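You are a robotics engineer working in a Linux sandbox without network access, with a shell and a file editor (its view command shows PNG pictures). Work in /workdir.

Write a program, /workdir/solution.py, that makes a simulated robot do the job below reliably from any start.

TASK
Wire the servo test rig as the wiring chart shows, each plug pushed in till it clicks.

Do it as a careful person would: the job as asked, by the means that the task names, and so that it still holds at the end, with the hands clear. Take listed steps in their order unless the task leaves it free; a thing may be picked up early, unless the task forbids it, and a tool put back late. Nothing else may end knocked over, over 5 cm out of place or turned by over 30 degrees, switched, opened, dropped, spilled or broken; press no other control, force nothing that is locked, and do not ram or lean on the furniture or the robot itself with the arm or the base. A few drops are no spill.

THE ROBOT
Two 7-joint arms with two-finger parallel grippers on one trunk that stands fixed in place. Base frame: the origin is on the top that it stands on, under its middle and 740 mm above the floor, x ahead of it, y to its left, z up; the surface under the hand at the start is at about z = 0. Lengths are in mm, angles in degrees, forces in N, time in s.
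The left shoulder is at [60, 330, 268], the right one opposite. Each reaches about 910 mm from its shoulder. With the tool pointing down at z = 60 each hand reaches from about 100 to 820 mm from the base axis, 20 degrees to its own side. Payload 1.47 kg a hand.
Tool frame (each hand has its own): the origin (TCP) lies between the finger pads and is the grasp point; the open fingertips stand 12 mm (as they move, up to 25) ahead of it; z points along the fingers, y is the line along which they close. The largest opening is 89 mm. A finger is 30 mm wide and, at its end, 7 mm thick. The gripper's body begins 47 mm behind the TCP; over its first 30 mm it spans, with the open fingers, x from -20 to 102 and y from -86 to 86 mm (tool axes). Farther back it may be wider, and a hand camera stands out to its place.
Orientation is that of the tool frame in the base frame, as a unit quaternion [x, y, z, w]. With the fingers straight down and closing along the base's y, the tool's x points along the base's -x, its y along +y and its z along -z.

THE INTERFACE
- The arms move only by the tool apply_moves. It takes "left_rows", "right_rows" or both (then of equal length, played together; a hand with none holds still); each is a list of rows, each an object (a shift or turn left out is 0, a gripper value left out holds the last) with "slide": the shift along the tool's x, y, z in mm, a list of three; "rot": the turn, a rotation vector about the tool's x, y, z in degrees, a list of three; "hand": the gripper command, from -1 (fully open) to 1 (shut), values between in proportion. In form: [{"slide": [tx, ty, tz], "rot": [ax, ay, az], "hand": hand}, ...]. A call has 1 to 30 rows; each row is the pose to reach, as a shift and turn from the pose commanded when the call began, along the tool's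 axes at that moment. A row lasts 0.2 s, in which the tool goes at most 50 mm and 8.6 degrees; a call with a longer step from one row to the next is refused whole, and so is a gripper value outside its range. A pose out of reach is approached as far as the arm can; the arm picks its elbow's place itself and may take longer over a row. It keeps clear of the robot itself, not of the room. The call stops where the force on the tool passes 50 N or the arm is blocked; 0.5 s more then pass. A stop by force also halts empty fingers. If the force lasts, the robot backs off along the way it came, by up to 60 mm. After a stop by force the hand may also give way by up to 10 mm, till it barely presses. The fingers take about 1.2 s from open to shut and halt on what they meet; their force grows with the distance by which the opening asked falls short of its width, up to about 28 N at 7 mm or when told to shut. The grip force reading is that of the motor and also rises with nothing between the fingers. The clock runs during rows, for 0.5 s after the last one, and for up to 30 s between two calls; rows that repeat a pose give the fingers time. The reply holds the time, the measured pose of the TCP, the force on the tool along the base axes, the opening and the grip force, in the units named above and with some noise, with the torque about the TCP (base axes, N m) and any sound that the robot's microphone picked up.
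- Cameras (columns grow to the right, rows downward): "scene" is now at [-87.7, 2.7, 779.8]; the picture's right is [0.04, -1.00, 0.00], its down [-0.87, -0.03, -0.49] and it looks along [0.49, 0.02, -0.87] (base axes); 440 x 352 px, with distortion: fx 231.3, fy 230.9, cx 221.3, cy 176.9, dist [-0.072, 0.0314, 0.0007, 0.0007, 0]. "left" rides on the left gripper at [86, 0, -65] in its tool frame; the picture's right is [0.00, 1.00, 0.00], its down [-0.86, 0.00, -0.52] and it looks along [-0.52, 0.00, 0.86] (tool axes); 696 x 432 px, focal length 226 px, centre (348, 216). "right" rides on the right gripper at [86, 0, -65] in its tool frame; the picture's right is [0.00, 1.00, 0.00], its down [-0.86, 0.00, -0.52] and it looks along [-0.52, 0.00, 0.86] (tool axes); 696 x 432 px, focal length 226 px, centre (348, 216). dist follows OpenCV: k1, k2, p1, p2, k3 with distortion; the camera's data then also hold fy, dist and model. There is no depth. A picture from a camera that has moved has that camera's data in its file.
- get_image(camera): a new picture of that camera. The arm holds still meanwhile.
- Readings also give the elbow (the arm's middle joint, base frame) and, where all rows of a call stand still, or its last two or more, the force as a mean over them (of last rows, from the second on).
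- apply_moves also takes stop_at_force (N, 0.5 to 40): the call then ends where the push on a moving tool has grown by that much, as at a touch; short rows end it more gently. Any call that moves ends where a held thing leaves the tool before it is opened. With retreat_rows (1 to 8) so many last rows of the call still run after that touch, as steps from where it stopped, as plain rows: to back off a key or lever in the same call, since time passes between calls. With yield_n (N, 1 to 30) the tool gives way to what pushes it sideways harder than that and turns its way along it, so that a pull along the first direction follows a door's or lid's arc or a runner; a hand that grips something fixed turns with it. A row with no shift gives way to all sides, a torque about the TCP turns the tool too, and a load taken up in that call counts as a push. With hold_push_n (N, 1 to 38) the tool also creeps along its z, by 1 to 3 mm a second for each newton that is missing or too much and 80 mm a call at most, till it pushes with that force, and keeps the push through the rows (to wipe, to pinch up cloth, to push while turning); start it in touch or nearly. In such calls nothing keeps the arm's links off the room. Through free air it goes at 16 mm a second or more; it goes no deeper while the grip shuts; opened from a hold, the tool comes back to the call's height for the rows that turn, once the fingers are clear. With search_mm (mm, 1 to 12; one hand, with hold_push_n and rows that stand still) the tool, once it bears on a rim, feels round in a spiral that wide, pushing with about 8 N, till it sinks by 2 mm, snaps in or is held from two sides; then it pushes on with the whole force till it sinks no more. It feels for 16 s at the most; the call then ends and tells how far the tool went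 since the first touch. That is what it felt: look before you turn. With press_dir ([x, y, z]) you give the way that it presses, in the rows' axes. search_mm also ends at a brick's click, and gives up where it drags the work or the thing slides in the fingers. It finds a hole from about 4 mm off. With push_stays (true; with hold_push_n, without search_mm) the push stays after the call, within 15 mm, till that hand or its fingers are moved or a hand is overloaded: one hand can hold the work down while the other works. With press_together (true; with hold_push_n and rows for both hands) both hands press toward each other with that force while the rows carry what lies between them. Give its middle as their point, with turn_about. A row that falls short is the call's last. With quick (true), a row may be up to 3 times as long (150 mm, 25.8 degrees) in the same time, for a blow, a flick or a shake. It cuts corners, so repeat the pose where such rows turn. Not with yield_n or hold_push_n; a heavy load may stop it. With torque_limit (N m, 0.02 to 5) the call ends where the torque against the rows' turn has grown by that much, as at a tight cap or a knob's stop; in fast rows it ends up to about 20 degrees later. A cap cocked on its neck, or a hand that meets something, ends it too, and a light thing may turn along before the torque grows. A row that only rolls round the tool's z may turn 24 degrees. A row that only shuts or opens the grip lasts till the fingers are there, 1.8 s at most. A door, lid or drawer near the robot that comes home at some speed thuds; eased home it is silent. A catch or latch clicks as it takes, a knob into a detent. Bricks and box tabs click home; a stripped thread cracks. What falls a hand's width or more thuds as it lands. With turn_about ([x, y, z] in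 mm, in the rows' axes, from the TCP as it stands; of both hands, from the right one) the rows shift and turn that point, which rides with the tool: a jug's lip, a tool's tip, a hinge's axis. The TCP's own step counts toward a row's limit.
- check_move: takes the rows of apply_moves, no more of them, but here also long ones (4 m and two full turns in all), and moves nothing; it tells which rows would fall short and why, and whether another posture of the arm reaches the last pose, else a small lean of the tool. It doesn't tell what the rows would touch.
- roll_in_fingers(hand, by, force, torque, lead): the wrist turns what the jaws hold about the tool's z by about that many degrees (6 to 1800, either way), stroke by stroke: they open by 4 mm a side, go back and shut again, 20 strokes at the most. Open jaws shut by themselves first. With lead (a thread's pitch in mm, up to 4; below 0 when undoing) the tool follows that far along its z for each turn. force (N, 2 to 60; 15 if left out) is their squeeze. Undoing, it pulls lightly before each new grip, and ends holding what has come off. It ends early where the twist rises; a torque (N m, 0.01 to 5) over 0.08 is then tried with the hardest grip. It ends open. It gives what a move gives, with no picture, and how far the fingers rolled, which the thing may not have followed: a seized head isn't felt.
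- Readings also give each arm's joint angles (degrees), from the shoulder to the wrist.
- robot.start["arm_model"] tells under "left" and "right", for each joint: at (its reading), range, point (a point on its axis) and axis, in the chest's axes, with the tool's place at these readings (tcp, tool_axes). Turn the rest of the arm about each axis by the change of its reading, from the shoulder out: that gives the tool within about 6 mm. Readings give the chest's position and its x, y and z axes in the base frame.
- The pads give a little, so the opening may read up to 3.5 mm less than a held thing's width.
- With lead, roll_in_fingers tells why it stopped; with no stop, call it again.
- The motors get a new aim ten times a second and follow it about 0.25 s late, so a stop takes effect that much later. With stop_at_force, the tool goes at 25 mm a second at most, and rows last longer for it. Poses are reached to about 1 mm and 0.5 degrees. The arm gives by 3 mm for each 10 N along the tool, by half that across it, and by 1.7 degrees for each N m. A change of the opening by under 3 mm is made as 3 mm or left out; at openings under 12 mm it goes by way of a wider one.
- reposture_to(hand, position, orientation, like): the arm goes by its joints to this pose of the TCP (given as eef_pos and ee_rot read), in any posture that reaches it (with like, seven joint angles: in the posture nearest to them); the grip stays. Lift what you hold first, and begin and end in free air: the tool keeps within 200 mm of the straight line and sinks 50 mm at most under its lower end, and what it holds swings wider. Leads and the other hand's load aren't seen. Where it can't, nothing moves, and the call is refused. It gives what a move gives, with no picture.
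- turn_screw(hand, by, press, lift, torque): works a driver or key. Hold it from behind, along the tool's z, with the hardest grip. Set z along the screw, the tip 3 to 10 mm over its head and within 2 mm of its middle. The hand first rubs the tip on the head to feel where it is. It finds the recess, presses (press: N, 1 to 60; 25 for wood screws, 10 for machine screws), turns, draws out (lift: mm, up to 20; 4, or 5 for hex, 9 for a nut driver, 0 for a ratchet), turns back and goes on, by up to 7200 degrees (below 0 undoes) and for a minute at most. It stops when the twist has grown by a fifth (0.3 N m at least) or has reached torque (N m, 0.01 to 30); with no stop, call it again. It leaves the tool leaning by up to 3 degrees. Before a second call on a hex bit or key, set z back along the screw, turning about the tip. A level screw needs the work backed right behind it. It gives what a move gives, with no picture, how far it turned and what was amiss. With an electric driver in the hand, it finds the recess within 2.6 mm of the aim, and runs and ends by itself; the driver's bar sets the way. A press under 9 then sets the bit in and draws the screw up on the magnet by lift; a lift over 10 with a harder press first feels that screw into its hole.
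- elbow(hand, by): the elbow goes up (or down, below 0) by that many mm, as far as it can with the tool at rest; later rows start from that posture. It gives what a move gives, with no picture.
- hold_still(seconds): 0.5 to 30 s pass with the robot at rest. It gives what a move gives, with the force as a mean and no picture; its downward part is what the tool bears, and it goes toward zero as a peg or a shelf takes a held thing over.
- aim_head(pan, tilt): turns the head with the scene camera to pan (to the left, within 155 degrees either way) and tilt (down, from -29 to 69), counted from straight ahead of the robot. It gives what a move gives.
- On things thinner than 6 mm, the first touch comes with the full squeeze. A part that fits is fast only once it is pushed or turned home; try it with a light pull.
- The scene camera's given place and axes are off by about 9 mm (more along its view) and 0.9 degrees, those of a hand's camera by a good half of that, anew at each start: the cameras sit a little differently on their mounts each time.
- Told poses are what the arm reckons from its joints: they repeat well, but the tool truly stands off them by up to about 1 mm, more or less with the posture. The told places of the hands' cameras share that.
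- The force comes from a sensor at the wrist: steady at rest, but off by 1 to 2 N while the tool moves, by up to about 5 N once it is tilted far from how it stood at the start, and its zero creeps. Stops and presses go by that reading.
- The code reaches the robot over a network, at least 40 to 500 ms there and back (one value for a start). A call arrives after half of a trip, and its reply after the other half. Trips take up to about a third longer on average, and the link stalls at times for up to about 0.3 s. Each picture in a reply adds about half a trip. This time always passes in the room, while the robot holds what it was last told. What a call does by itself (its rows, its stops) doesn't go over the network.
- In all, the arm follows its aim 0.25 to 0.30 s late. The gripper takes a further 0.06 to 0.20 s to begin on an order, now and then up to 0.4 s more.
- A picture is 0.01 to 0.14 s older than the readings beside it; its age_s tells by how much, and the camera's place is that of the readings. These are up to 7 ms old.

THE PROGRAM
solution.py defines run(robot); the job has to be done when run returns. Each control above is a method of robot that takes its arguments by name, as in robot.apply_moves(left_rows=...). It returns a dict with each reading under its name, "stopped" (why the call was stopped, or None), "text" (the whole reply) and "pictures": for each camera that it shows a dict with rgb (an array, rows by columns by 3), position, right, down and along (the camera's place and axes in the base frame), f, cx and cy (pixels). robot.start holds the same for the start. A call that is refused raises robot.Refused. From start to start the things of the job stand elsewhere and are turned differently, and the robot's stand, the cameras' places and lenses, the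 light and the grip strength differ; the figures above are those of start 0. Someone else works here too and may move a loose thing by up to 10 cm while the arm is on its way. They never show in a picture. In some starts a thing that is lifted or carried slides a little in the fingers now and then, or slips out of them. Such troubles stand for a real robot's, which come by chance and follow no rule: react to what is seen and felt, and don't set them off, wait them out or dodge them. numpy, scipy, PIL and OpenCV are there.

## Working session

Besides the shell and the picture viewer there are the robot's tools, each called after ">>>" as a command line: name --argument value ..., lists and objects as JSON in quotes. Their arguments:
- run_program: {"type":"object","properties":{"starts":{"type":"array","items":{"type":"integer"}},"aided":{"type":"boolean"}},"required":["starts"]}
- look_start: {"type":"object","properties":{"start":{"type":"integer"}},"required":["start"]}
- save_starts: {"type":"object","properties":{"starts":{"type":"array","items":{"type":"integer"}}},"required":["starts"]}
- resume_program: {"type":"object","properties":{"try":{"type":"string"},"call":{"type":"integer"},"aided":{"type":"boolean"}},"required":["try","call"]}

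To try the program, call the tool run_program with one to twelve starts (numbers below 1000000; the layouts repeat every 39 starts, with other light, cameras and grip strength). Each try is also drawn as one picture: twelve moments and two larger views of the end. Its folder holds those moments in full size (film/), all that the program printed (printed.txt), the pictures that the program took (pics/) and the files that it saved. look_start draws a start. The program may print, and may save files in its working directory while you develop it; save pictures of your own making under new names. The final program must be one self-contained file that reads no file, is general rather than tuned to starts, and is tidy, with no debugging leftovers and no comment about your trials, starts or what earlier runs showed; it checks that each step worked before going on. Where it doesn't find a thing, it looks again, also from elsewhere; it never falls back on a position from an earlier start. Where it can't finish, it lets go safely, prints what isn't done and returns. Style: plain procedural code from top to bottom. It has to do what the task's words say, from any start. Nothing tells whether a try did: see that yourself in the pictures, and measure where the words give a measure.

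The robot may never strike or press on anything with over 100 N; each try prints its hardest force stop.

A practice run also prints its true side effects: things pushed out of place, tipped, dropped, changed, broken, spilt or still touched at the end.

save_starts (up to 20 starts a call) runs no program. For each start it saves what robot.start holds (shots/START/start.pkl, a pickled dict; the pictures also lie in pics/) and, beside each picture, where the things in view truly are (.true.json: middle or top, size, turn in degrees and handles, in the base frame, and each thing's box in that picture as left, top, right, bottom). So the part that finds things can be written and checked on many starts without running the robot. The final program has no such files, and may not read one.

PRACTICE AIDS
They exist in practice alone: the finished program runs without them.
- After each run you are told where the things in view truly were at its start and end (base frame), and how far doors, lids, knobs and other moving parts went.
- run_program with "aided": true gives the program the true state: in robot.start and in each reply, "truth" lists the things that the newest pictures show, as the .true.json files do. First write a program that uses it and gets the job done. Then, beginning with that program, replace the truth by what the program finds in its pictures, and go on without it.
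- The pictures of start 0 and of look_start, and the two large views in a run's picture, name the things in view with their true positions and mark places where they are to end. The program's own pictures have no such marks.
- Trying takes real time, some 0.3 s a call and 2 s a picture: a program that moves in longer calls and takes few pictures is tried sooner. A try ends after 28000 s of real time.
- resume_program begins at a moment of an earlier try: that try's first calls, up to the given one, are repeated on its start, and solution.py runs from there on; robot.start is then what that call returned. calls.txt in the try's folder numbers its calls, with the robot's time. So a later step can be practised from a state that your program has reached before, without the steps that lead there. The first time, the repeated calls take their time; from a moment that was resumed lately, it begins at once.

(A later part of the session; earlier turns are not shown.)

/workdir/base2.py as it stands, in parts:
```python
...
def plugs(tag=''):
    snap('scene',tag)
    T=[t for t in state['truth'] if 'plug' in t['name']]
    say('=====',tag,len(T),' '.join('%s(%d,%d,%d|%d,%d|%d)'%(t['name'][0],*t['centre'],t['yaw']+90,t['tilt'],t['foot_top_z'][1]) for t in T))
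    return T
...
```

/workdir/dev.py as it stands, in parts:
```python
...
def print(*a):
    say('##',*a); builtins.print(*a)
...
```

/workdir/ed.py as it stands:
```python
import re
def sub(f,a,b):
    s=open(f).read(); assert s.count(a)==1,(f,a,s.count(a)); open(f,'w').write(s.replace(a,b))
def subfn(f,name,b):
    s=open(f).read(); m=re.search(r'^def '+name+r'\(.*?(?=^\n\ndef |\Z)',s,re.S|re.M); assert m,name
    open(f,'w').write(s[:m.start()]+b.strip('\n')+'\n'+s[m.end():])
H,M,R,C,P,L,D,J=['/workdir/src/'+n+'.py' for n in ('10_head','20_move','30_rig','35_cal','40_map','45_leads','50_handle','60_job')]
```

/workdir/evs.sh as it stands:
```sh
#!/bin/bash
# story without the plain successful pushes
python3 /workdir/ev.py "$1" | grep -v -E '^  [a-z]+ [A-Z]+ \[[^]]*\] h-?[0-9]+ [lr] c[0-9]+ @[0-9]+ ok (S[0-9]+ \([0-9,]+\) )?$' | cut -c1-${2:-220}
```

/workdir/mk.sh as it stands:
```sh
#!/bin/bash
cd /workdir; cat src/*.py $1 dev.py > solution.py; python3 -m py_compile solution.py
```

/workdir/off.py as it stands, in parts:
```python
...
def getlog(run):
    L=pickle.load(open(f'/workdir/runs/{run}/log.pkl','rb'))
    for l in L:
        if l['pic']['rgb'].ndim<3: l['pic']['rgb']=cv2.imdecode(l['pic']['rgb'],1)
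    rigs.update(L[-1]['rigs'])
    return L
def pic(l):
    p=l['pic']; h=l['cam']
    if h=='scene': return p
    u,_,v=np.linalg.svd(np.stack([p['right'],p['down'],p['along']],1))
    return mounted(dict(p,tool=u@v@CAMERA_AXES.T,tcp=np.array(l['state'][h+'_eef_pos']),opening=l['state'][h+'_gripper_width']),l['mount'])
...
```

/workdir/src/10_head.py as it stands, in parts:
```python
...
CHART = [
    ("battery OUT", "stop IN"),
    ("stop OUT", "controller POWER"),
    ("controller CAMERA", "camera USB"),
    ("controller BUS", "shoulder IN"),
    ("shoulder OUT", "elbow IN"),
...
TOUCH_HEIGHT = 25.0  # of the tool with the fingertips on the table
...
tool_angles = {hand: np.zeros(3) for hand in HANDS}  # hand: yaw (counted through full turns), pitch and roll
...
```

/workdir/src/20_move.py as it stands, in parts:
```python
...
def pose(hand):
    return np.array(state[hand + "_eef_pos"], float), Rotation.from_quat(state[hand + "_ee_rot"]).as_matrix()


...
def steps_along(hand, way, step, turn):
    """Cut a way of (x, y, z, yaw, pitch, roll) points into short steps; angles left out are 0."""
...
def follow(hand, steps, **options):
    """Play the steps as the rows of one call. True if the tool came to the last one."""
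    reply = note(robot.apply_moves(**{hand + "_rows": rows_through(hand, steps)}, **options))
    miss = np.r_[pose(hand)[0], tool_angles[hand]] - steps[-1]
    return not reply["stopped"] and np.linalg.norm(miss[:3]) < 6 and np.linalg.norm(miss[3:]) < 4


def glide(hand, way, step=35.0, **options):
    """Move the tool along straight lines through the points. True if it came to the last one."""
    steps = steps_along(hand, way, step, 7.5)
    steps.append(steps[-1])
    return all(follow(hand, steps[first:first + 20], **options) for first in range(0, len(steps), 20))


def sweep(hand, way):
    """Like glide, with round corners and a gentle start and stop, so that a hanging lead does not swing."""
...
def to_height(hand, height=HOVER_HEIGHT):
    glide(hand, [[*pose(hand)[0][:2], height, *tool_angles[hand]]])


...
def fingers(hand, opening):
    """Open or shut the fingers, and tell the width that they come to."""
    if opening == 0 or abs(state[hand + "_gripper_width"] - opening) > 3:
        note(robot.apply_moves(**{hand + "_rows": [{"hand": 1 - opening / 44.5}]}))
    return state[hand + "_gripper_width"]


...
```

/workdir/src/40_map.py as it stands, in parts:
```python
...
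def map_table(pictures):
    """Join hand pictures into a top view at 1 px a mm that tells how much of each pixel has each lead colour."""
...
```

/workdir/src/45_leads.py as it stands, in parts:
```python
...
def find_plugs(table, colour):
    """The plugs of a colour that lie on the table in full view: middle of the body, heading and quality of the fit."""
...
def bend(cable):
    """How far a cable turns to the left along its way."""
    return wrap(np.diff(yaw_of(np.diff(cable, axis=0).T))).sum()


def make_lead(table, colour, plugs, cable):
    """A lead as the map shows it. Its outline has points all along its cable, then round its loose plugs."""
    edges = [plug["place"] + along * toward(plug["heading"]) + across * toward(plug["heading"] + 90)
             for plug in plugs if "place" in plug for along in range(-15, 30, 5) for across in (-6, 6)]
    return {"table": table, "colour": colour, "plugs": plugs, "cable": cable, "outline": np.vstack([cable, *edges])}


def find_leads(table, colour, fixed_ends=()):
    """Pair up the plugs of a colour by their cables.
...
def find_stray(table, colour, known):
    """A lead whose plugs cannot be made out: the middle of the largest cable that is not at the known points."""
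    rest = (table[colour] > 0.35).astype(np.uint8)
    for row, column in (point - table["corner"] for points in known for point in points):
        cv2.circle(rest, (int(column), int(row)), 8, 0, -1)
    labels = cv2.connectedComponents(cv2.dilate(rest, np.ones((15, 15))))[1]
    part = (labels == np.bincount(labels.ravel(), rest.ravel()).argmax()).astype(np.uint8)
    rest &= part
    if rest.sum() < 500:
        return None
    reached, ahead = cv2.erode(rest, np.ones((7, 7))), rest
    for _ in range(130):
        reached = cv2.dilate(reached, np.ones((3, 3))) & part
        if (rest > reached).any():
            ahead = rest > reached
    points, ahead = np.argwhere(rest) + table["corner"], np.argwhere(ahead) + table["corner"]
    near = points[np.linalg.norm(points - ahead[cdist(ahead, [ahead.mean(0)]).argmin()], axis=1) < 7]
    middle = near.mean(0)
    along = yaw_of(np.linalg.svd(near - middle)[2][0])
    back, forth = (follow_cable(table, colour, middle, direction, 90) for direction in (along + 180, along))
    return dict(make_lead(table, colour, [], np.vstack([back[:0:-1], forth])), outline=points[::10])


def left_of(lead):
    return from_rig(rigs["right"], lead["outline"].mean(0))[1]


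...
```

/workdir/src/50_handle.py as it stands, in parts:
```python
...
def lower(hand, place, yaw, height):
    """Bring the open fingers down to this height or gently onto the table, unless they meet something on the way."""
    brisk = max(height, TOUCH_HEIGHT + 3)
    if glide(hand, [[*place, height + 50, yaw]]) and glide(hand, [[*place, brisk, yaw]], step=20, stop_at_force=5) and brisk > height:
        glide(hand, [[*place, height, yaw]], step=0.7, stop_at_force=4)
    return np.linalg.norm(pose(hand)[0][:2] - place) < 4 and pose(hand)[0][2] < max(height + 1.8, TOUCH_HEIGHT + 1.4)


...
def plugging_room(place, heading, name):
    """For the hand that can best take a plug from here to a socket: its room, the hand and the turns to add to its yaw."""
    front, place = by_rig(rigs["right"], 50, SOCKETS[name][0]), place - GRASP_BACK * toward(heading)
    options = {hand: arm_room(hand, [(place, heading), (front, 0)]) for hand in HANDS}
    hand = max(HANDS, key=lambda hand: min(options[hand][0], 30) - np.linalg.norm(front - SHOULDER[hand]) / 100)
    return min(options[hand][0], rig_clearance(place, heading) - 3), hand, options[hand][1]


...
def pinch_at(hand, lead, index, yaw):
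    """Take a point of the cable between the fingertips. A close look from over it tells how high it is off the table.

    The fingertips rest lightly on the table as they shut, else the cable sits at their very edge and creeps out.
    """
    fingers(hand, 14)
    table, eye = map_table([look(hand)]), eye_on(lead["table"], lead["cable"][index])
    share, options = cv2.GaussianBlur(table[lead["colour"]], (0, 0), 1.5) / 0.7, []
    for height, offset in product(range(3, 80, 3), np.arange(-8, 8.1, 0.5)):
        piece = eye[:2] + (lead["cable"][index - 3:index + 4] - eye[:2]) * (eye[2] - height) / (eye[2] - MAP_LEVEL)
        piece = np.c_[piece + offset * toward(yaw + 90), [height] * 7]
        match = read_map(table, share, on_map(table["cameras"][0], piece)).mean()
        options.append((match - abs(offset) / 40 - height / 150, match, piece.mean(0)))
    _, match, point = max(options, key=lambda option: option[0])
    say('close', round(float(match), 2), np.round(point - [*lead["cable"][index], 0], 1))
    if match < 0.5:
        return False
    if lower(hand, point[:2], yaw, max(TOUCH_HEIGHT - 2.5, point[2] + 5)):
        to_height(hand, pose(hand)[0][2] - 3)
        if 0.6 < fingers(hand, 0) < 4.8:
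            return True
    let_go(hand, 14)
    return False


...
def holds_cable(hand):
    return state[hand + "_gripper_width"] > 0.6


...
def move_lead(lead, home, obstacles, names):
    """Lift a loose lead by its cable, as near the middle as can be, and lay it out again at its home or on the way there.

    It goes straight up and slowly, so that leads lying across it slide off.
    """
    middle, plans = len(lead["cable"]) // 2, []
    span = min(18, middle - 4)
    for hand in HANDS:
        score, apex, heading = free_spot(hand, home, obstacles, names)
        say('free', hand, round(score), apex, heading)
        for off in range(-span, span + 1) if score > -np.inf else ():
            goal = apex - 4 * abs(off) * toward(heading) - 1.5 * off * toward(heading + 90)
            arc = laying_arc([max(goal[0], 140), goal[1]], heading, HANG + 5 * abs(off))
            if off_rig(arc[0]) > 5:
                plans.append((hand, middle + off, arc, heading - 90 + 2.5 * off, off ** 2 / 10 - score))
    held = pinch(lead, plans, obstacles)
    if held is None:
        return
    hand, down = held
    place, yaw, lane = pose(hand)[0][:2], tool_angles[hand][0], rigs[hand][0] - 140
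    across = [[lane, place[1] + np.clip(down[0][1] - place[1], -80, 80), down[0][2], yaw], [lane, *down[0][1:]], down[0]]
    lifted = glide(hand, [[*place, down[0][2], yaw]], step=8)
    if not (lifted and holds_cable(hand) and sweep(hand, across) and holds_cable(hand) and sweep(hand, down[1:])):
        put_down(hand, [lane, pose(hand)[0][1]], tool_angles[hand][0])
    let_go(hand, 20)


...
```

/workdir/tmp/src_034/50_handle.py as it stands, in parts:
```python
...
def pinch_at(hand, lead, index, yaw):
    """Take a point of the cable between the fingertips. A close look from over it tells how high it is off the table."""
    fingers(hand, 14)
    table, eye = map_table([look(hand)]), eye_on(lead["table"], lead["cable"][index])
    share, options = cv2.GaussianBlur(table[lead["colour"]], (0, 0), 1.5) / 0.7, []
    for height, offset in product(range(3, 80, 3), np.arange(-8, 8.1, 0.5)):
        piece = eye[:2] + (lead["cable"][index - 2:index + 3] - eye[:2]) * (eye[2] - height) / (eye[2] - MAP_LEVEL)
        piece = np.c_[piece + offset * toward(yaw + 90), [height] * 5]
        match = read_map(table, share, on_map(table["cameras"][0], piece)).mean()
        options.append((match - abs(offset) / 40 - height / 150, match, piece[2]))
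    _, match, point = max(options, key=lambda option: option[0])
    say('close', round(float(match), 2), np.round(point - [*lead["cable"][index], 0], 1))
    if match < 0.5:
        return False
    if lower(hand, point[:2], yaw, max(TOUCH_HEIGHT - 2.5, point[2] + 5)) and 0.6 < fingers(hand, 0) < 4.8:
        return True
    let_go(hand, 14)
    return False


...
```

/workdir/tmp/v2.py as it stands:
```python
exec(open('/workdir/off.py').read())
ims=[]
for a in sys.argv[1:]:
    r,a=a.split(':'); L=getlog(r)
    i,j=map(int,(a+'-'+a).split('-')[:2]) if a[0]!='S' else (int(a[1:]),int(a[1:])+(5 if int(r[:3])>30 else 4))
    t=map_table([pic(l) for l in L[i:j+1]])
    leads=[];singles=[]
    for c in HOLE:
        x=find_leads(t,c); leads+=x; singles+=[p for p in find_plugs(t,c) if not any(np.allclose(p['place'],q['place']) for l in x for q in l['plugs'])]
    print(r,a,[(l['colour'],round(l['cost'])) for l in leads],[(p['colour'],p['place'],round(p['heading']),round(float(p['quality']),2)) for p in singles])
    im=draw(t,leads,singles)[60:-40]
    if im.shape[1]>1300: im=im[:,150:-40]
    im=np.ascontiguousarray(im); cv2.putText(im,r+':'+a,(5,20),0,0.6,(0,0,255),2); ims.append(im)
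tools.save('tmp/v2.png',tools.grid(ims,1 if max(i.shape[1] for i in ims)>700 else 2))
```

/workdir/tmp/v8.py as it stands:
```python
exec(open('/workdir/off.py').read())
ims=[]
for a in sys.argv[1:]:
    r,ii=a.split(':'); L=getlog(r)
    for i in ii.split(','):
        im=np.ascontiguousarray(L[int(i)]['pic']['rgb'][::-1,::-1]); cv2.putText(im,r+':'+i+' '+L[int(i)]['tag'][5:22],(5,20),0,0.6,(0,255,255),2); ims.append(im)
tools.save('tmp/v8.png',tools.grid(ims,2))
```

>>> run_program --starts '[2183,2154,2177,2145,2175,2165,2160,2178]'

```text
start 2183: the program ran to its end; ended at 1216 s after 574 calls; force stops 0; side effects: none; picture: runs/049_start2183/film.png
truly, at the start (base frame, mm): power lead middle [250.0, -23.0, 3.0]; power plug middle [345.0, 27.0, 7.0], turned -84.0 degrees; power plug middle [353.0, -53.0, 7.0], turned -84.0 degrees; bus lead middle [282.0, 142.0, 3.0]; bus plug middle [389.0, 158.0, 7.0], turned -103.0 degrees; bus plug middle [371.0, 80.0, 7.0], turned -103.0 degrees; camera lead middle [180.0, -186.0, 3.0]; camera plug middle [269.0, -127.0, 7.0], turned -79.0 degrees; camera plug middle [285.0, -206.0, 7.0], turned -79.0 degrees; power lead middle [266.0, 343.0, 3.0]; power plug middle [373.0, 341.0, 7.0], turned -113.0 degrees; power plug middle [341.0, 268.0, 7.0], turned -113.0 degrees; bus lead middle [296.0, -135.0, 3.0]; bus plug middle [400.0, -104.0, 7.0], turned -95.0 degrees; bus plug middle [393.0, -184.0, 7.0], turned -95.0 degrees; wiring chart middle [625.0, 0.0, 133.0], turned -90.0 degrees
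truly, at the end (base frame, mm): power lead middle [332.0, 110.0, 19.0]; power plug middle [429.0, 146.0, 36.0], turned -90.0 degrees; power plug middle [429.0, 73.0, 36.0], turned -90.0 degrees; bus lead middle [334.0, -97.0, 20.0]; bus plug middle [430.0, -27.0, 36.0], turned -90.0 degrees; bus plug middle [430.0, -168.0, 36.0], turned -90.0 degrees; camera lead middle [334.0, -39.0, 18.0]; camera plug middle [429.0, 23.0, 36.0], turned -90.0 degrees; camera plug middle [429.0, -101.0, 36.0], turned -90.0 degrees; power lead middle [331.0, 235.0, 18.0]; power plug middle [428.0, 278.0, 35.0], turned -90.0 degrees; power plug middle [429.0, 194.0, 36.0], turned -90.0 degrees; bus lead middle [332.0, -248.0, 24.0]; bus plug middle [430.0, -285.0, 36.0], turned 90.0 degrees; bus plug middle [430.0, -212.0, 36.0], turned 90.0 degrees; spare wheel middle [360.0, -770.0, 13.0], turned 40.0 degrees
All ten plugs have clicked home.

start 2154: the program ran to its end; ended at 934 s after 570 calls; force stops 0; side effects: none; picture: runs/049_start2154/film.png
truly, at the start (base frame, mm): power lead middle [259.0, 69.0, 4.0]; power plug middle [364.0, 46.0, 7.0], turned -125.0 degrees; power plug middle [316.0, -21.0, 7.0], turned -125.0 degrees; bus lead middle [240.0, 83.0, 3.0]; bus plug middle [304.0, 175.0, 7.0], turned -53.0 degrees; bus plug middle [342.0, 106.0, 7.0], turned -59.0 degrees; camera lead middle [248.0, -330.0, 3.0]; camera plug middle [321.0, -252.0, 7.0], turned -65.0 degrees; camera plug middle [355.0, -325.0, 7.0], turned -65.0 degrees; power lead middle [304.0, 336.0, 3.0]; power plug middle [411.0, 339.0, 7.0], turned -111.0 degrees; power plug middle [382.0, 264.0, 7.0], turned -111.0 degrees; bus lead middle [293.0, -76.0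, 3.0]; bus plug middle [390.0, -16.0, 7.0], turned -91.0 degrees; bus plug middle [388.0, -96.0, 7.0], turned -91.0 degrees; wiring chart middle [623.0, -5.0, 133.0], turned -92.0 degrees
truly, at the end (base frame, mm): power lead middle [332.0, 111.0, 19.0]; power plug middle [429.0, 146.0, 36.0], turned -90.0 degrees; power plug middle [429.0, 73.0, 36.0], turned -91.0 degrees; bus lead middle [335.0, -98.0, 21.0]; bus plug middle [430.0, -27.0, 36.0], turned -90.0 degrees; bus plug middle [430.0, -168.0, 36.0], turned -90.0 degrees; camera lead middle [333.0, -39.0, 18.0]; camera plug middle [428.0, 23.0, 36.0], turned -90.0 degrees; camera plug middle [428.0, -101.0, 36.0], turned -90.0 degrees; power lead middle [332.0, 236.0, 19.0]; power plug middle [429.0, 278.0, 36.0], turned -90.0 degrees; power plug middle [429.0, 194.0, 36.0], turned -90.0 degrees; bus lead middle [336.0, -270.0, 19.0]; bus plug middle [430.0, -212.0, 36.0], turned -90.0 degrees; bus plug middle [430.0, -285.0, 36.0], turned -90.0 degrees; spare wheel middle [360.0, -770.0, 13.0], turned 40.0 degrees
All ten plugs have clicked home.

start 2177: the program ran to its end; ended at 1200 s after 681 calls; force stops 1, the hardest at 50 N; side effects: none; picture: runs/049_start2177/film.png
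truly, at the start (base frame, mm): power lead middle [288.0, 76.0, 4.0]; power plug middle [388.0, 124.0, 7.0], turned -93.0 degrees; power plug middle [384.0, 44.0, 7.0], turned -93.0 degrees; bus lead middle [283.0, 129.0, 3.0]; bus plug middle [384.0, 170.0, 7.0], turned -90.0 degrees; bus plug middle [385.0, 90.0, 7.0], turned -90.0 degrees; camera lead middle [266.0, -355.0, 3.0]; camera plug middle [327.0, -268.0, 7.0], turned -57.0 degrees; camera plug middle [371.0, -335.0, 7.0], turned -57.0 degrees; power lead middle [206.0, 182.0, 4.0]; power plug middle [310.0, 204.0, 7.0], turned -101.0 degrees; power plug middle [296.0, 125.0, 8.0], turned -101.0 degrees; bus lead middle [231.0, -154.0, 3.0]; bus plug middle [328.0, -104.0, 7.0], turned -84.0 degrees; bus plug middle [336.0, -183.0, 7.0], turned -84.0 degrees; wiring chart middle [625.0, 0.0, 133.0], turned -90.0 degrees
truly, at the end (base frame, mm): power lead middle [333.0, 96.0, 19.0]; power plug middle [429.0, 146.0, 36.0], turned -91.0 degrees; power plug middle [429.0, 73.0, 36.0], turned -90.0 degrees; bus lead middle [335.0, -95.0, 21.0]; bus plug middle [430.0, -27.0, 36.0], turned -90.0 degrees; bus plug middle [430.0, -168.0, 36.0], turned -90.0 degrees; camera lead middle [333.0, -39.0, 19.0]; camera plug middle [428.0, 23.0, 36.0], turned -90.0 degrees; camera plug middle [428.0, -101.0, 36.0], turned -90.0 degrees; power lead middle [330.0, 236.0, 28.0]; power plug middle [429.0, 194.0, 36.0], turned 90.0 degrees; power plug middle [429.0, 278.0, 36.0], turned 90.0 degrees; bus lead middle [332.0, -248.0, 19.0]; bus plug middle [430.0, -212.0, 36.0], turned -90.0 degrees; bus plug middle [430.0, -285.0, 36.0], turned -90.0 degrees; spare wheel middle [360.0, -770.0, 13.0], turned 40.0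 degrees
All ten plugs have clicked home.

start 2145: the program ran to its end; ended at 1029 s after 571 calls; force stops 1, the hardest at 50 N; side effects: none; picture: runs/049_start2145/film.png
truly, at the start (base frame, mm): power lead middle [257.0, 71.0, 3.0]; power plug middle [363.0, 88.0, 7.0], turned -103.0 degrees; power plug middle [345.0, 10.0, 7.0], turned -103.0 degrees; bus lead middle [233.0, 224.0, 4.0]; bus plug middle [343.0, 212.0, 8.0], turned -119.0 degrees; bus plug middle [301.0, 143.0, 7.0], turned -117.0 degrees; camera lead middle [216.0, -237.0, 3.0]; camera plug middle [291.0, -160.0, 7.0], turned -66.0 degrees; camera plug middle [323.0, -234.0, 7.0], turned -66.0 degrees; power lead middle [228.0, 240.0, 5.0]; power plug middle [262.0, 333.0, 7.0], turned -50.0 degrees; power plug middle [344.0, 275.0, 7.0], turned -60.0 degrees; bus lead middle [290.0, -72.0, 3.0]; bus plug middle [394.0, -42.0, 7.0], turned -96.0 degrees; bus plug middle [387.0, -122.0, 7.0], turned -96.0 degrees; wiring chart middle [625.0, 50.0, 133.0], turned -90.0 degrees
truly, at the end (base frame, mm): power lead middle [332.0, 160.0, 19.0]; power plug middle [429.0, 196.0, 36.0], turned -90.0 degrees; power plug middle [429.0, 123.0, 36.0], turned -90.0 degrees; bus lead middle [335.0, -44.0, 21.0]; bus plug middle [430.0, 23.0, 36.0], turned -90.0 degrees; bus plug middle [430.0, -118.0, 36.0], turned -90.0 degrees; camera lead middle [333.0, 11.0, 18.0]; camera plug middle [428.0, 73.0, 36.0], turned -90.0 degrees; camera plug middle [428.0, -51.0, 36.0], turned -90.0 degrees; power lead middle [331.0, 286.0, 19.0]; power plug middle [427.0, 328.0, 36.0], turned -91.0 degrees; power plug middle [429.0, 244.0, 36.0], turned -90.0 degrees; bus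 lead middle [332.0, -198.0, 19.0]; bus plug middle [430.0, -162.0, 36.0], turned -90.0 degrees; bus plug middle [430.0, -235.0, 36.0], turned -90.0 degrees; spare wheel middle [360.0, -720.0, 13.0], turned 40.0 degrees
All ten plugs have clicked home.

start 2175: the program ran to its end; ended at 860 s after 520 calls; force stops 0; side effects: none; picture: runs/049_start2175/film.png
truly, at the start (base frame, mm): power lead middle [284.0, 37.0, 3.0]; power plug middle [391.0, 32.0, 7.0], turned -111.0 degrees; power plug middle [360.0, -35.0, 7.0], turned -113.0 degrees; bus lead middle [238.0, 162.0, 3.0]; bus plug middle [352.0, 178.0, 7.0], turned -95.0 degrees; bus plug middle [322.0, 134.0, 7.0], turned -81.0 degrees; camera lead middle [266.0, -303.0, 3.0]; camera plug middle [360.0, -253.0, 7.0], turned -84.0 degrees; camera plug middle [369.0, -332.0, 7.0], turned -84.0 degrees; power lead middle [281.0, 255.0, 3.0]; power plug middle [374.0, 309.0, 7.0], turned -82.0 degrees; power plug middle [385.0, 230.0, 7.0], turned -82.0 degrees; bus lead middle [291.0, -100.0, 3.0]; bus plug middle [399.0, -84.0, 7.0], turned -103.0 degrees; bus plug middle [381.0, -161.0, 7.0], turned -103.0 degrees; wiring chart middle [627.0, -4.0, 133.0], turned -91.0 degrees
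truly, at the end (base frame, mm): power lead middle [332.0, 110.0, 19.0]; power plug middle [429.0, 146.0, 36.0], turned -90.0 degrees; power plug middle [429.0, 73.0, 36.0], turned -90.0 degrees; bus lead middle [335.0, -96.0, 20.0]; bus plug middle [430.0, -27.0, 36.0], turned -90.0 degrees; bus plug middle [430.0, -168.0, 36.0], turned -90.0 degrees; camera lead middle [333.0, -39.0, 18.0]; camera plug middle [428.0, 23.0, 36.0], turned -90.0 degrees; camera plug middle [429.0, -101.0, 36.0], turned -90.0 degrees; power lead middle [332.0, 236.0, 19.0]; power plug middle [429.0, 278.0, 36.0], turned -90.0 degrees; power plug middle [429.0, 194.0, 36.0], turned -91.0 degrees; bus lead middle [332.0, -248.0, 19.0]; bus plug middle [430.0, -212.0, 36.0], turned -90.0 degrees; bus plug middle [430.0, -285.0, 36.0], turned -90.0 degrees; spare wheel middle [360.0, -770.0, 13.0], turned 40.0 degrees
All ten plugs have clicked home.

start 2165: the program ran to its end; ended at 1374 s after 778 calls; force stops 0; side effects: none; picture: runs/049_start2165/film.png
truly, at the start (base frame, mm): power lead middle [297.0, 76.0, 5.0]; power plug middle [400.0, 101.0, 7.0], turned -99.0 degrees; power plug middle [387.0, 22.0, 7.0], turned -99.0 degrees; bus lead middle [264.0, 169.0, 3.0]; bus plug middle [357.0, 225.0, 7.0], turned -82.0 degrees; bus plug middle [370.0, 146.0, 7.0], turned -80.0 degrees; camera lead middle [277.0, -264.0, 3.0]; camera plug middle [340.0, -178.0, 7.0], turned -59.0 degrees; camera plug middle [382.0, -247.0, 7.0], turned -59.0 degrees; power lead middle [170.0, 207.0, 4.0]; power plug middle [253.0, 275.0, 7.0], turned -73.0 degrees; power plug middle [276.0, 199.0, 8.0], turned -73.0 degrees; bus lead middle [176.0, 53.0,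 3.0]; bus plug middle [285.0, 49.0, 7.0], turned -114.0 degrees; bus plug middle [253.0, -24.0, 7.0], turned -114.0 degrees; wiring chart middle [632.0, 58.0, 133.0], turned -90.0 degrees
truly, at the end (base frame, mm): power lead middle [289.0, 79.0, 3.0]; power plug middle [400.0, 101.0, 7.0], turned -98.0 degrees; power plug middle [372.0, 25.0, 7.0], turned -99.0 degrees; bus lead middle [298.0, -430.0, 3.0]; bus plug middle [401.0, -394.0, 7.0], turned -98.0 degrees; bus plug middle [393.0, -488.0, 7.0], turned -95.0 degrees; camera lead middle [277.0, -264.0, 3.0]; camera plug middle [340.0, -178.0, 7.0], turned -59.0 degrees; camera plug middle [382.0, -247.0, 7.0], turned -59.0 degrees; power lead middle [159.0, 225.0, 32.0]; power plug middle [247.0, 288.0, 9.0], turned -155.0 degrees; power plug middle [245.0, 198.0, 14.0], turned -17.0 degrees; bus lead middle [303.0, -565.0, 3.0]; bus plug middle [404.0, -532.0, 7.0], turned -97.0 degrees; bus plug middle [403.0, -613.0, 7.0], turned -93.0 degrees; spare wheel middle [360.0, -720.0, 13.0], turned 40.0 degrees
Stopped: no plug goes into battery OUT or stop IN
Not plugged: battery OUT, stop IN, stop OUT, controller POWER, controller CAMERA, controller BUS, camera USB, shoulder IN, shoulder OUT, elbow IN

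start 2160: the program ran to its end; ended at 927 s after 522 calls; force stops 0; side effects: none; picture: runs/049_start2160/film.png
truly, at the start (base frame, mm): power lead middle [247.0, -12.0, 4.0]; power plug middle [353.0, -20.0, 7.0], turned -115.0 degrees; power plug middle [318.0, -92.0, 7.0], turned -116.0 degrees; bus lead middle [229.0, 69.0, 5.0]; bus plug middle [327.0, 119.0, 7.0], turned -85.0 degrees; bus plug middle [332.0, 40.0, 8.0], turned -83.0 degrees; camera lead middle [260.0, -331.0, 4.0]; camera plug middle [346.0, -289.0, 8.0], turned -92.0 degrees; camera plug middle [371.0, -360.0, 7.0], turned -84.0 degrees; power lead middle [207.0, 123.0, 3.0]; power plug middle [307.0, 163.0, 7.0], turned -90.0 degrees; power plug middle [306.0, 83.0, 7.0], turned -89.0 degrees; bus lead middle [255.0, -239.0, 5.0]; bus plug middle [342.0, -160.0, 7.0], turned -67.0 degrees; bus plug middle [353.0, -239.0, 7.0], turned -63.0 degrees; wiring chart middle [623.0, -49.0, 133.0], turned -88.0 degrees
truly, at the end (base frame, mm): power lead middle [331.0, 60.0, 24.0]; power plug middle [429.0, 23.0, 36.0], turned 89.0 degrees; power plug middle [429.0, 96.0, 36.0], turned 90.0 degrees; bus lead middle [334.0, -147.0, 21.0]; bus plug middle [430.0, -77.0, 36.0], turned -90.0 degrees; bus plug middle [430.0, -218.0, 36.0], turned -90.0 degrees; camera lead middle [333.0, -88.0, 18.0]; camera plug middle [428.0, -27.0, 36.0], turned -89.0 degrees; camera plug middle [428.0, -151.0, 36.0], turned -90.0 degrees; power lead middle [332.0, 186.0, 19.0]; power plug middle [429.0, 228.0, 36.0], turned -90.0 degrees; power plug middle [429.0, 144.0, 36.0], turned -90.0 degrees; bus lead middle [332.0, -297.0, 20.0]; bus plug middle [430.0, -262.0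, 36.0], turned -90.0 degrees; bus plug middle [430.0, -335.0, 36.0], turned -90.0 degrees; spare wheel middle [360.0, -820.0, 13.0], turned 40.0 degrees
All ten plugs have clicked home.

start 2178: the program ran to its end; ended at 1100 s after 558 calls; force stops 0; side effects: none; picture: runs/049_start2178/film.png
truly, at the start (base frame, mm): power lead middle [285.0, -25.0, 3.0]; power plug middle [372.0, 36.0, 7.0], turned -77.0 degrees; power plug middle [390.0, -42.0, 7.0], turned -77.0 degrees; bus lead middle [244.0, 115.0, 3.0]; bus plug middle [339.0, 168.0, 7.0], turned -82.0 degrees; bus plug middle [349.0, 89.0, 7.0], turned -82.0 degrees; camera lead middle [205.0, -158.0, 4.0]; camera plug middle [305.0, -119.0, 7.0], turned -91.0 degrees; camera plug middle [303.0, -200.0, 7.0], turned -91.0 degrees; power lead middle [253.0, 220.0, 3.0]; power plug middle [328.0, 296.0, 7.0], turned -67.0 degrees; power plug middle [359.0, 222.0, 7.0], turned -67.0 degrees; bus lead middle [264.0, -120.0, 3.0]; bus plug middle [365.0, -82.0, 7.0], turned -91.0 degrees; bus plug middle [363.0, -162.0, 7.0], turned -91.0 degrees; wiring chart middle [625.0, 0.0, 133.0], turned -90.0 degrees
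truly, at the end (base frame, mm): power lead middle [332.0, 110.0, 19.0]; power plug middle [429.0, 146.0, 36.0], turned -90.0 degrees; power plug middle [429.0, 73.0, 36.0], turned -90.0 degrees; bus lead middle [334.0, -97.0, 21.0]; bus plug middle [430.0, -27.0, 36.0], turned -90.0 degrees; bus plug middle [430.0, -168.0, 36.0], turned -90.0 degrees; camera lead middle [333.0, -39.0, 19.0]; camera plug middle [428.0, 23.0, 36.0], turned -90.0 degrees; camera plug middle [429.0, -101.0, 36.0], turned -90.0 degrees; power lead middle [332.0, 235.0, 19.0]; power plug middle [429.0, 278.0, 36.0], turned -90.0 degrees; power plug middle [429.0, 194.0, 36.0], turned -89.0 degrees; bus lead middle [332.0, -247.0, 19.0]; bus plug middle [430.0, -212.0, 36.0], turned -90.0 degrees; bus plug middle [430.0, -285.0, 36.0], turned -90.0 degrees; spare wheel middle [360.0, -770.0, 13.0], turned 40.0 degrees
All ten plugs have clicked home.
```

```bash
cd /workdir; n=$(ls runs | tail -1 | cut -c1-3); ./evs.sh "${n}_*" 240 | head -100; sed -i "s#glob.glob('/workdir/runs/03\[4789\]\*/log.txt')+glob.glob('/workdir/runs/04\*/log.txt')#glob.glob('/workdir/runs/049*/log.txt')+glob.glob('/workdir/runs/0[5-9]*/log.txt')#" tmp/cr2.py; python3 tmp/cr2.py | head -8
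```

```text
== 049_start2145
S19 (5,20) 
  pinch yellow 53 right 0 [230 -69] -98 [ 246 -565] -95 @24 S26 (5,20) 
  pinch yellow -38 left -16 [247 264] 150 [141 -41] 225 @31 S33 (5,21) 
  pinch yellow 53 right 0 [ 139 -111] -48 [ 247 -430] -95 @38 LIMIT#192 
   !#192 fingers<pinch_at<pinch<move_lead r 140.7 -110.0 24.5 yaw -47 F-0.1 0.3 -0.2 ['stopped in row 1 (right hand): the force on the tool passed its limit at 50 N (the readings are from after the stop)'] S40 (5,20) 
  ## All ten plugs have clicked home.
== 049_start2154
S19 (5,29) 
  pinch yellow 53 right 0 [231 -88] -101 [ 247 -615] -95 @24 S26 (5,26) 
  pinch yellow 27 right 16 [257 48] 38 [ 156 -525] -45 @31 S33 (5,29) 
  pinch red 10 left -28 [369 316] 17 [317 290] 0 @41 gapsNone,0.5@43 
  controller POWER [303 -30] h-62 l c76 @56 ok S60 (2,8) S66 (3,28) 
  ## All ten plugs have clicked home.
== 049_start2160
S19 (5,12) 
  pinch yellow 39 right -11 [ 218 -211] -142 [ 204 -645] -122 @24 ELBOW#107 ELBOW#108 S26 (5,14) 
  pinch yellow 48 right 2 [172 50] -73 [ 239 -487] -90 @31 S33 (5,15) 
  stop OUT [281 -28] h-67 l c98 @50 
   !#252 follow<glide<lower<grasp l 279.4 -23.1 31.2 yaw -66 F-0.6 -0.1 1.6 ['stopped in row 4 (left hand): the force on the tool changed by as much as was asked'] ok 
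  ## All ten plugs have clicked home.
== 049_start2165
S19 (5,16) 
  pinch yellow 53 right 0 [121 75] -116 [ 248 -564] -95 @24 S26 (5,22) 
  pinch yellow 53 right 1 [207 150] -256 [ 244 -431] -272 @31 S33 (4,13) S39 (4,17) gapsNone,None@45 S46 (4,13) S52 (4,17) gapsNone,None@58 S59 (4,14) S65 (4,18) gapsNone,None@71 S72 (4,14) S78 (4,17) gapsNone,None@84 S85 (4,16) S91 (4,17) 
  ## Stopped: no plug goes into battery OUT or stop IN 
  ## Not plugged: battery OUT, stop IN, stop OUT, controller POWER, controller CAMERA, controller BUS,
== 049_start2175
S19 (5,14) 
  pinch yellow 53 right 0 [232 -88] -107 [ 248 -615] -95 @24 S26 (5,12) 
  pinch yellow 47 right 8 [181 136] -233 [ 215 -489] -255 @31 S33 (5,12) 
  ## All ten plugs have clicked home.
== 049_start2177
S19 (5,18) 
  pinch yellow 53 right 0 [ 172 -164] -84 [ 248 -615] -95 @24 ELBOW#106 ELBOW#107 S26 (5,30) 
  pinch yellow 43 right -10 [246 169] -151 [ 206 -484] -110 @31 close 0.93 [ 1.8 -3.3 3. ] S33 (4,33) S39 (4,29) 
  pinch red -52 left 12 [220 175] 19 [152 128] -35 @44 LIMIT#215 gapsNone,None@46 S47 (5,33) 
  stop IN [249 114] h-64 l c131 @55 push#289[3.5,-0.9,-5.1] push#295[7.2,0.8,-3.1] push#301[9.1,0.6,-10.3] gaps1.5,None@60 
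  pinch yellow 53 right 0 [ 214 -528] -55 [ 248 -480] -95 @94 gapsNone,None@96 S97 (2,29) 
  ## All ten plugs have clicked home.
== 049_start2178
S19 (5,11) 
  pinch yellow 50 right 6 [ 212 -149] -50 [ 224 -622] -80 @24 close 1.06 [1.7 1.5 3. ] S26 (5,9) 
  pinch yellow 53 right 0 [184 104] -264 [ 248 -480] -275 @31 S33 (5,14) 
  pinch red 10 left -29 [356 -2] -35 [322 66] 0 @53 gaps0.5,None@55 
  ## All ten plugs have clicked home.
== 049_start2183
S19 (5,29) 
  pinch yellow 48 right 7 [ 245 -163] -48 [ 219 -623] -78 @24 HEARD#105heard: thud 
   !#105 follow<sweep<move_lead<lay_out r 394.1 -644.4 328.9 yaw -77 F-0.1 -0.2 0.1 ['heard: thud', 'stopped in row 23 (right hand): the held thing left the tool'] S26 (5,29) 
  pinch yellow 46 right 0 [222 154] -107 [ 203 -495] -55 @31 S33 (5,29) 
  pinch yellow 32 right 0 [ 205 -501] -49 [ 218 -450] -75 @74 gapsNone,None@76 S77 (2,30) 
  ## All ten plugs have clicked home.
20 [3 0 0 2 3 4 2 6]
049_2183 yellow 7 r 246 -162 24.6 -48 18 [3.6, 3.1, 2.1, 0.0]
049_2175 yellow 8 r 183 138 24.6 126 30 [3.5, 3.2, 2.7, 1.9, 0.8, 0.3]
049_2165 yellow 0 r 122 75 25.1 -116 29 [3.5, 3.1, 3.1, 2.7, 2.0, 0.4]
049_2178 yellow 6 r 214 -147 25.0 -50 25 [3.4, 3.0, 3.0, 2.3, 1.5]
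049_2183 yellow 0 r 206 -501 24.8 -48 24 [3.6, 3.6, 3.1, 2.3, 1.6]
049_2154 yellow 16 r 257 49 24.9 38 26 [3.5, 3.2, 3.2, 2.9, 2.3, 2.0]
049_2165 yellow 1 r 207 152 25.2 104 23 [3.5, 3.1, 3.1, 2.7, 2.3]/workdir/tmp/cr2.py:19: RuntimeWarning: Mean of empty slice.
  k=np.array(k); print(name,k.sum(),e[k].mean().round(2),(e[k]<2.5).mean().round(2))
numpy/_core/_methods.py:144: RuntimeWarning: invalid value encountered in scalar divide
  ret = ret.dtype.type(ret / rcount)
```

```bash
cd /workdir && python3 tmp/v2.py 049_start2165:S39 049_start2177:S39 && grep -E "^free|^survey" runs/049_start2165/log.txt | head -14; python3 tmp/v8.py 049_start2165:43,44
```

```text
049_start2165 S39 [('red', 17), ('black', 2), ('yellow', 13), ('yellow', 9)] [('red', array([247.2, 195.7]), -4, 0.8), ('red', array([248.2, 287.9]), 33, 0.79)]
049_start2177 S39 [('red', 5), ('black', 3), ('yellow', 19), ('yellow', 29)] [('red', array([307.1, 215.9]), 19, 0.78), ('red', array([307.6, 142.9]), 164, 0.67)]
survey {'black': [2], 'red': [8, 3], 'yellow': [16, 7]}
free left -25 [ 172.4752532  -129.51424122] 15
free right 38 [ 248.18854798 -564.39065699] -5
survey {'black': [2], 'red': [7, 3], 'yellow': [22, 16]}
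free left -12 [ 172.4752532  -129.51424122] 15
free right 38 [ 247.96714933 -429.39083854] -5
survey {'black': [2], 'red': [11], 'yellow': [10, 13]}
survey {'black': [2], 'red': [17], 'yellow': [13, 9]}
free left 12 [201.93401616 200.5345147 ] -5
free right -10 [157.30307442 -24.53898228] -15
survey {'black': [2], 'red': [11], 'yellow': [10, 13]}
survey {'black': [3], 'red': [17], 'yellow': [9, 14]}
free left 12 [201.93401616 200.5345147 ] -5
free right -10 [157.30307442 -24.53898228] -15
```

View /workdir/tmp/v2.png

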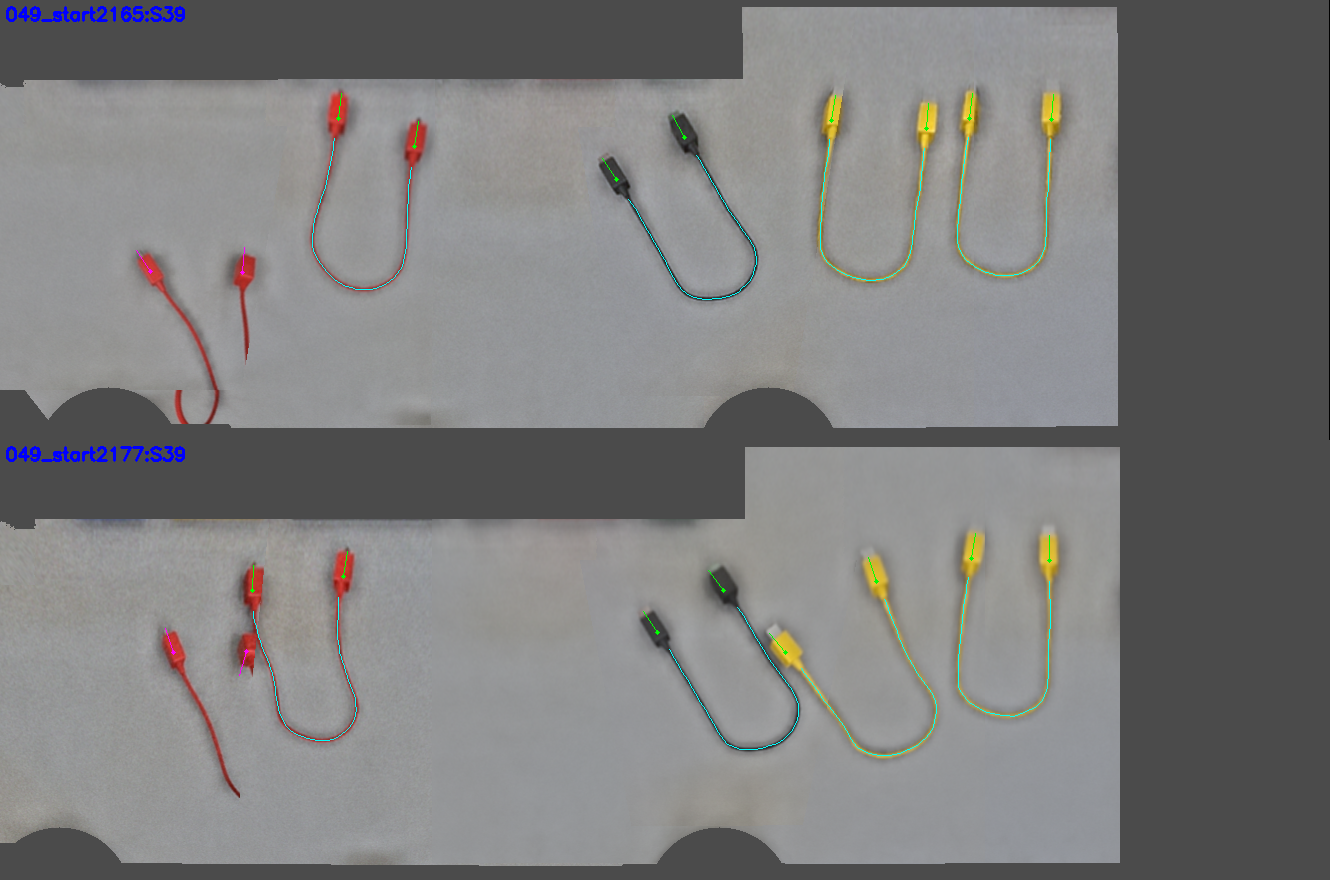

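View /workdir/tmp/v8.png

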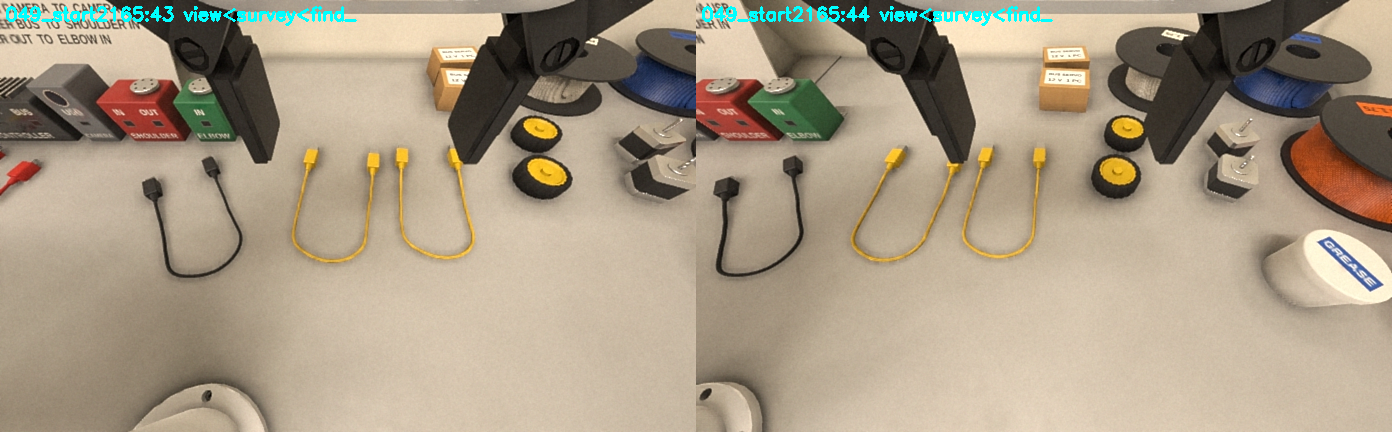

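```bash
cd /workdir && cat > tmp/e11.py <<'E'
exec(open('ed.py').read())
sub(D,'''    """Take a point of the cable between the fingertips. A close look from over it tells how high it is off the table.

    The fingertips rest lightly on the table as they shut, else the cable sits at their very edge and creeps out.
    """''','''    """Take a point of the cable between the fingertips. A close look from over it tells how high it is off the table."""''')
sub(D,'''    if lower(hand, point[:2], yaw, max(TOUCH_HEIGHT - 2.5, point[2] + 5)):
        to_height(hand, pose(hand)[0][2] - 3)
        if 0.6 < fingers(hand, 0) < 4.8:
            return True
''','''    if lower(hand, point[:2], yaw, max(TOUCH_HEIGHT - 2.5, point[2] + 5)) and 0.6 < fingers(hand, 0) < 4.8:
        return True
''')
subfn(M,'sweep','''def sweep(hand, way, pace=2.5):
    """Like glide, with round corners and a gentle start and stop, so that a hanging lead does not swing.

    The pace is the mean number of 5 mm steps in a row, 6 at most.
    """
    steps = np.array([np.r_[pose(hand)[0], tool_angles[hand]]] + steps_along(hand, way, 5.0, 0.9))
    steps = uniform_filter1d(np.pad(steps, ((5, 5), (0, 0)), "edge"), 11, axis=0, mode="nearest")
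    marks = np.linspace(0, len(steps) - 1, len(steps) // 180 + 2)
    ease = (1 - np.cos(np.linspace(0, np.pi, min(31, int(marks[1] / pace) + 2))[1:])) / 2
    return all(follow(hand, interp1d(np.arange(len(steps)), steps, axis=0)(first + ease * (last - first)))
               for first, last in zip(marks, marks[1:]))
''')
sub(D,'''    It goes straight up and slowly, so that leads lying across it slide off.
''','''    It goes straight up first, so that leads lying across it slide off. It must not hang long: the fingertips hold
    the cable at their very edge.
''')
sub(D,'''    lifted = glide(hand, [[*place, down[0][2], yaw]], step=8)
    if not (lifted and holds_cable(hand) and sweep(hand, across) and holds_cable(hand) and sweep(hand, down[1:])):
''','''    legs = ([[*place, down[0][2], yaw]], 3.2), (across, 6), (down[1:], 3.2)
    if not all(holds_cable(hand) and sweep(hand, way, pace) for way, pace in legs):
''')
sub(L,'''    """A lead whose plugs cannot be made out: the middle of the largest cable that is not at the known points."""''',
'''    """A lead that cannot be traced: the middle of the largest cable that is not at the known points, and spare plugs."""''')
sub(L,'''    return dict(make_lead(table, colour, [], np.vstack([back[:0:-1], forth])), outline=points[::10])''',
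'''    spare = [plug for plug in find_plugs(table, colour) if all(cdist([plug["place"]], other).min() > 10 for other in known)]
    spare.sort(key=lambda plug: cdist([plug["place"]], points).min())
    stray = make_lead(table, colour, sorted(spare[:2], key=lambda plug: -plug["place"][1]), np.vstack([back[:0:-1], forth]))
    return dict(stray, outline=np.vstack([points[::10], stray["outline"][len(stray["cable"]):]]))''')
E
python3 tmp/e11.py && ./mk.sh && cat > tmp/p3.py <<'E'
exec(open('/workdir/off.py').read())
for a in sys.argv[1:]:
    r,i,c=a.split(':'); L=getlog(r); i=int(i)
    t=map_table([pic(l) for l in L[i:i+6]]); leads=find_leads(t,c)
    s=find_stray(t,c,[l['outline'] for l in leads])
    print(a,len(leads),s and ([(p['place'],round(p['heading'])) for p in s['plugs']],s['cable'][18],round(bend(s['cable'])),round(left_of(s))))
    if s:
        for p,n in zip(s['plugs'],CHART[0 if c=='red' else 4]): print('  ',n,plugging_room(p['place'],p['heading'],n))
E
python3 tmp/p3.py 049_start2165:39:red 049_start2177:39:red 040_start1112:39:red 040_start1120:117:yellow
```

```text
049_start2165:39:red 1 ([(array([248.2, 287.9]), 33), (array([247.2, 195.7]), -4)], array([100.3, 228.4]), 75, 207)
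   battery OUT (np.float64(4.775414685969793), 'left', 0)
   stop IN (np.float64(41.59145374563303), 'left', 0)
049_start2177:39:red 1 ([(array([307.1, 215.9]), 19), (array([307.6, 142.9]), 164)], array([165.4, 151.7]), 10, 194)
   battery OUT (np.float64(48.8965061187778), 'left', 0)
   stop IN (np.float64(14.366992469940215), 'left', 0)
040_start1112:39:red 1 ([(array([248.9, 285.1]), 35), (array([253.4, 207.3]), 3)], array([113. , 213.9]), 70, 206)
   battery OUT (np.float64(6.191046699545922), 'left', 0)
   stop IN (np.float64(40.344011400895084), 'left', 0)
040_start1120:117:yellow 1 ([], array([ 333., -150.]), 90, -130)
```

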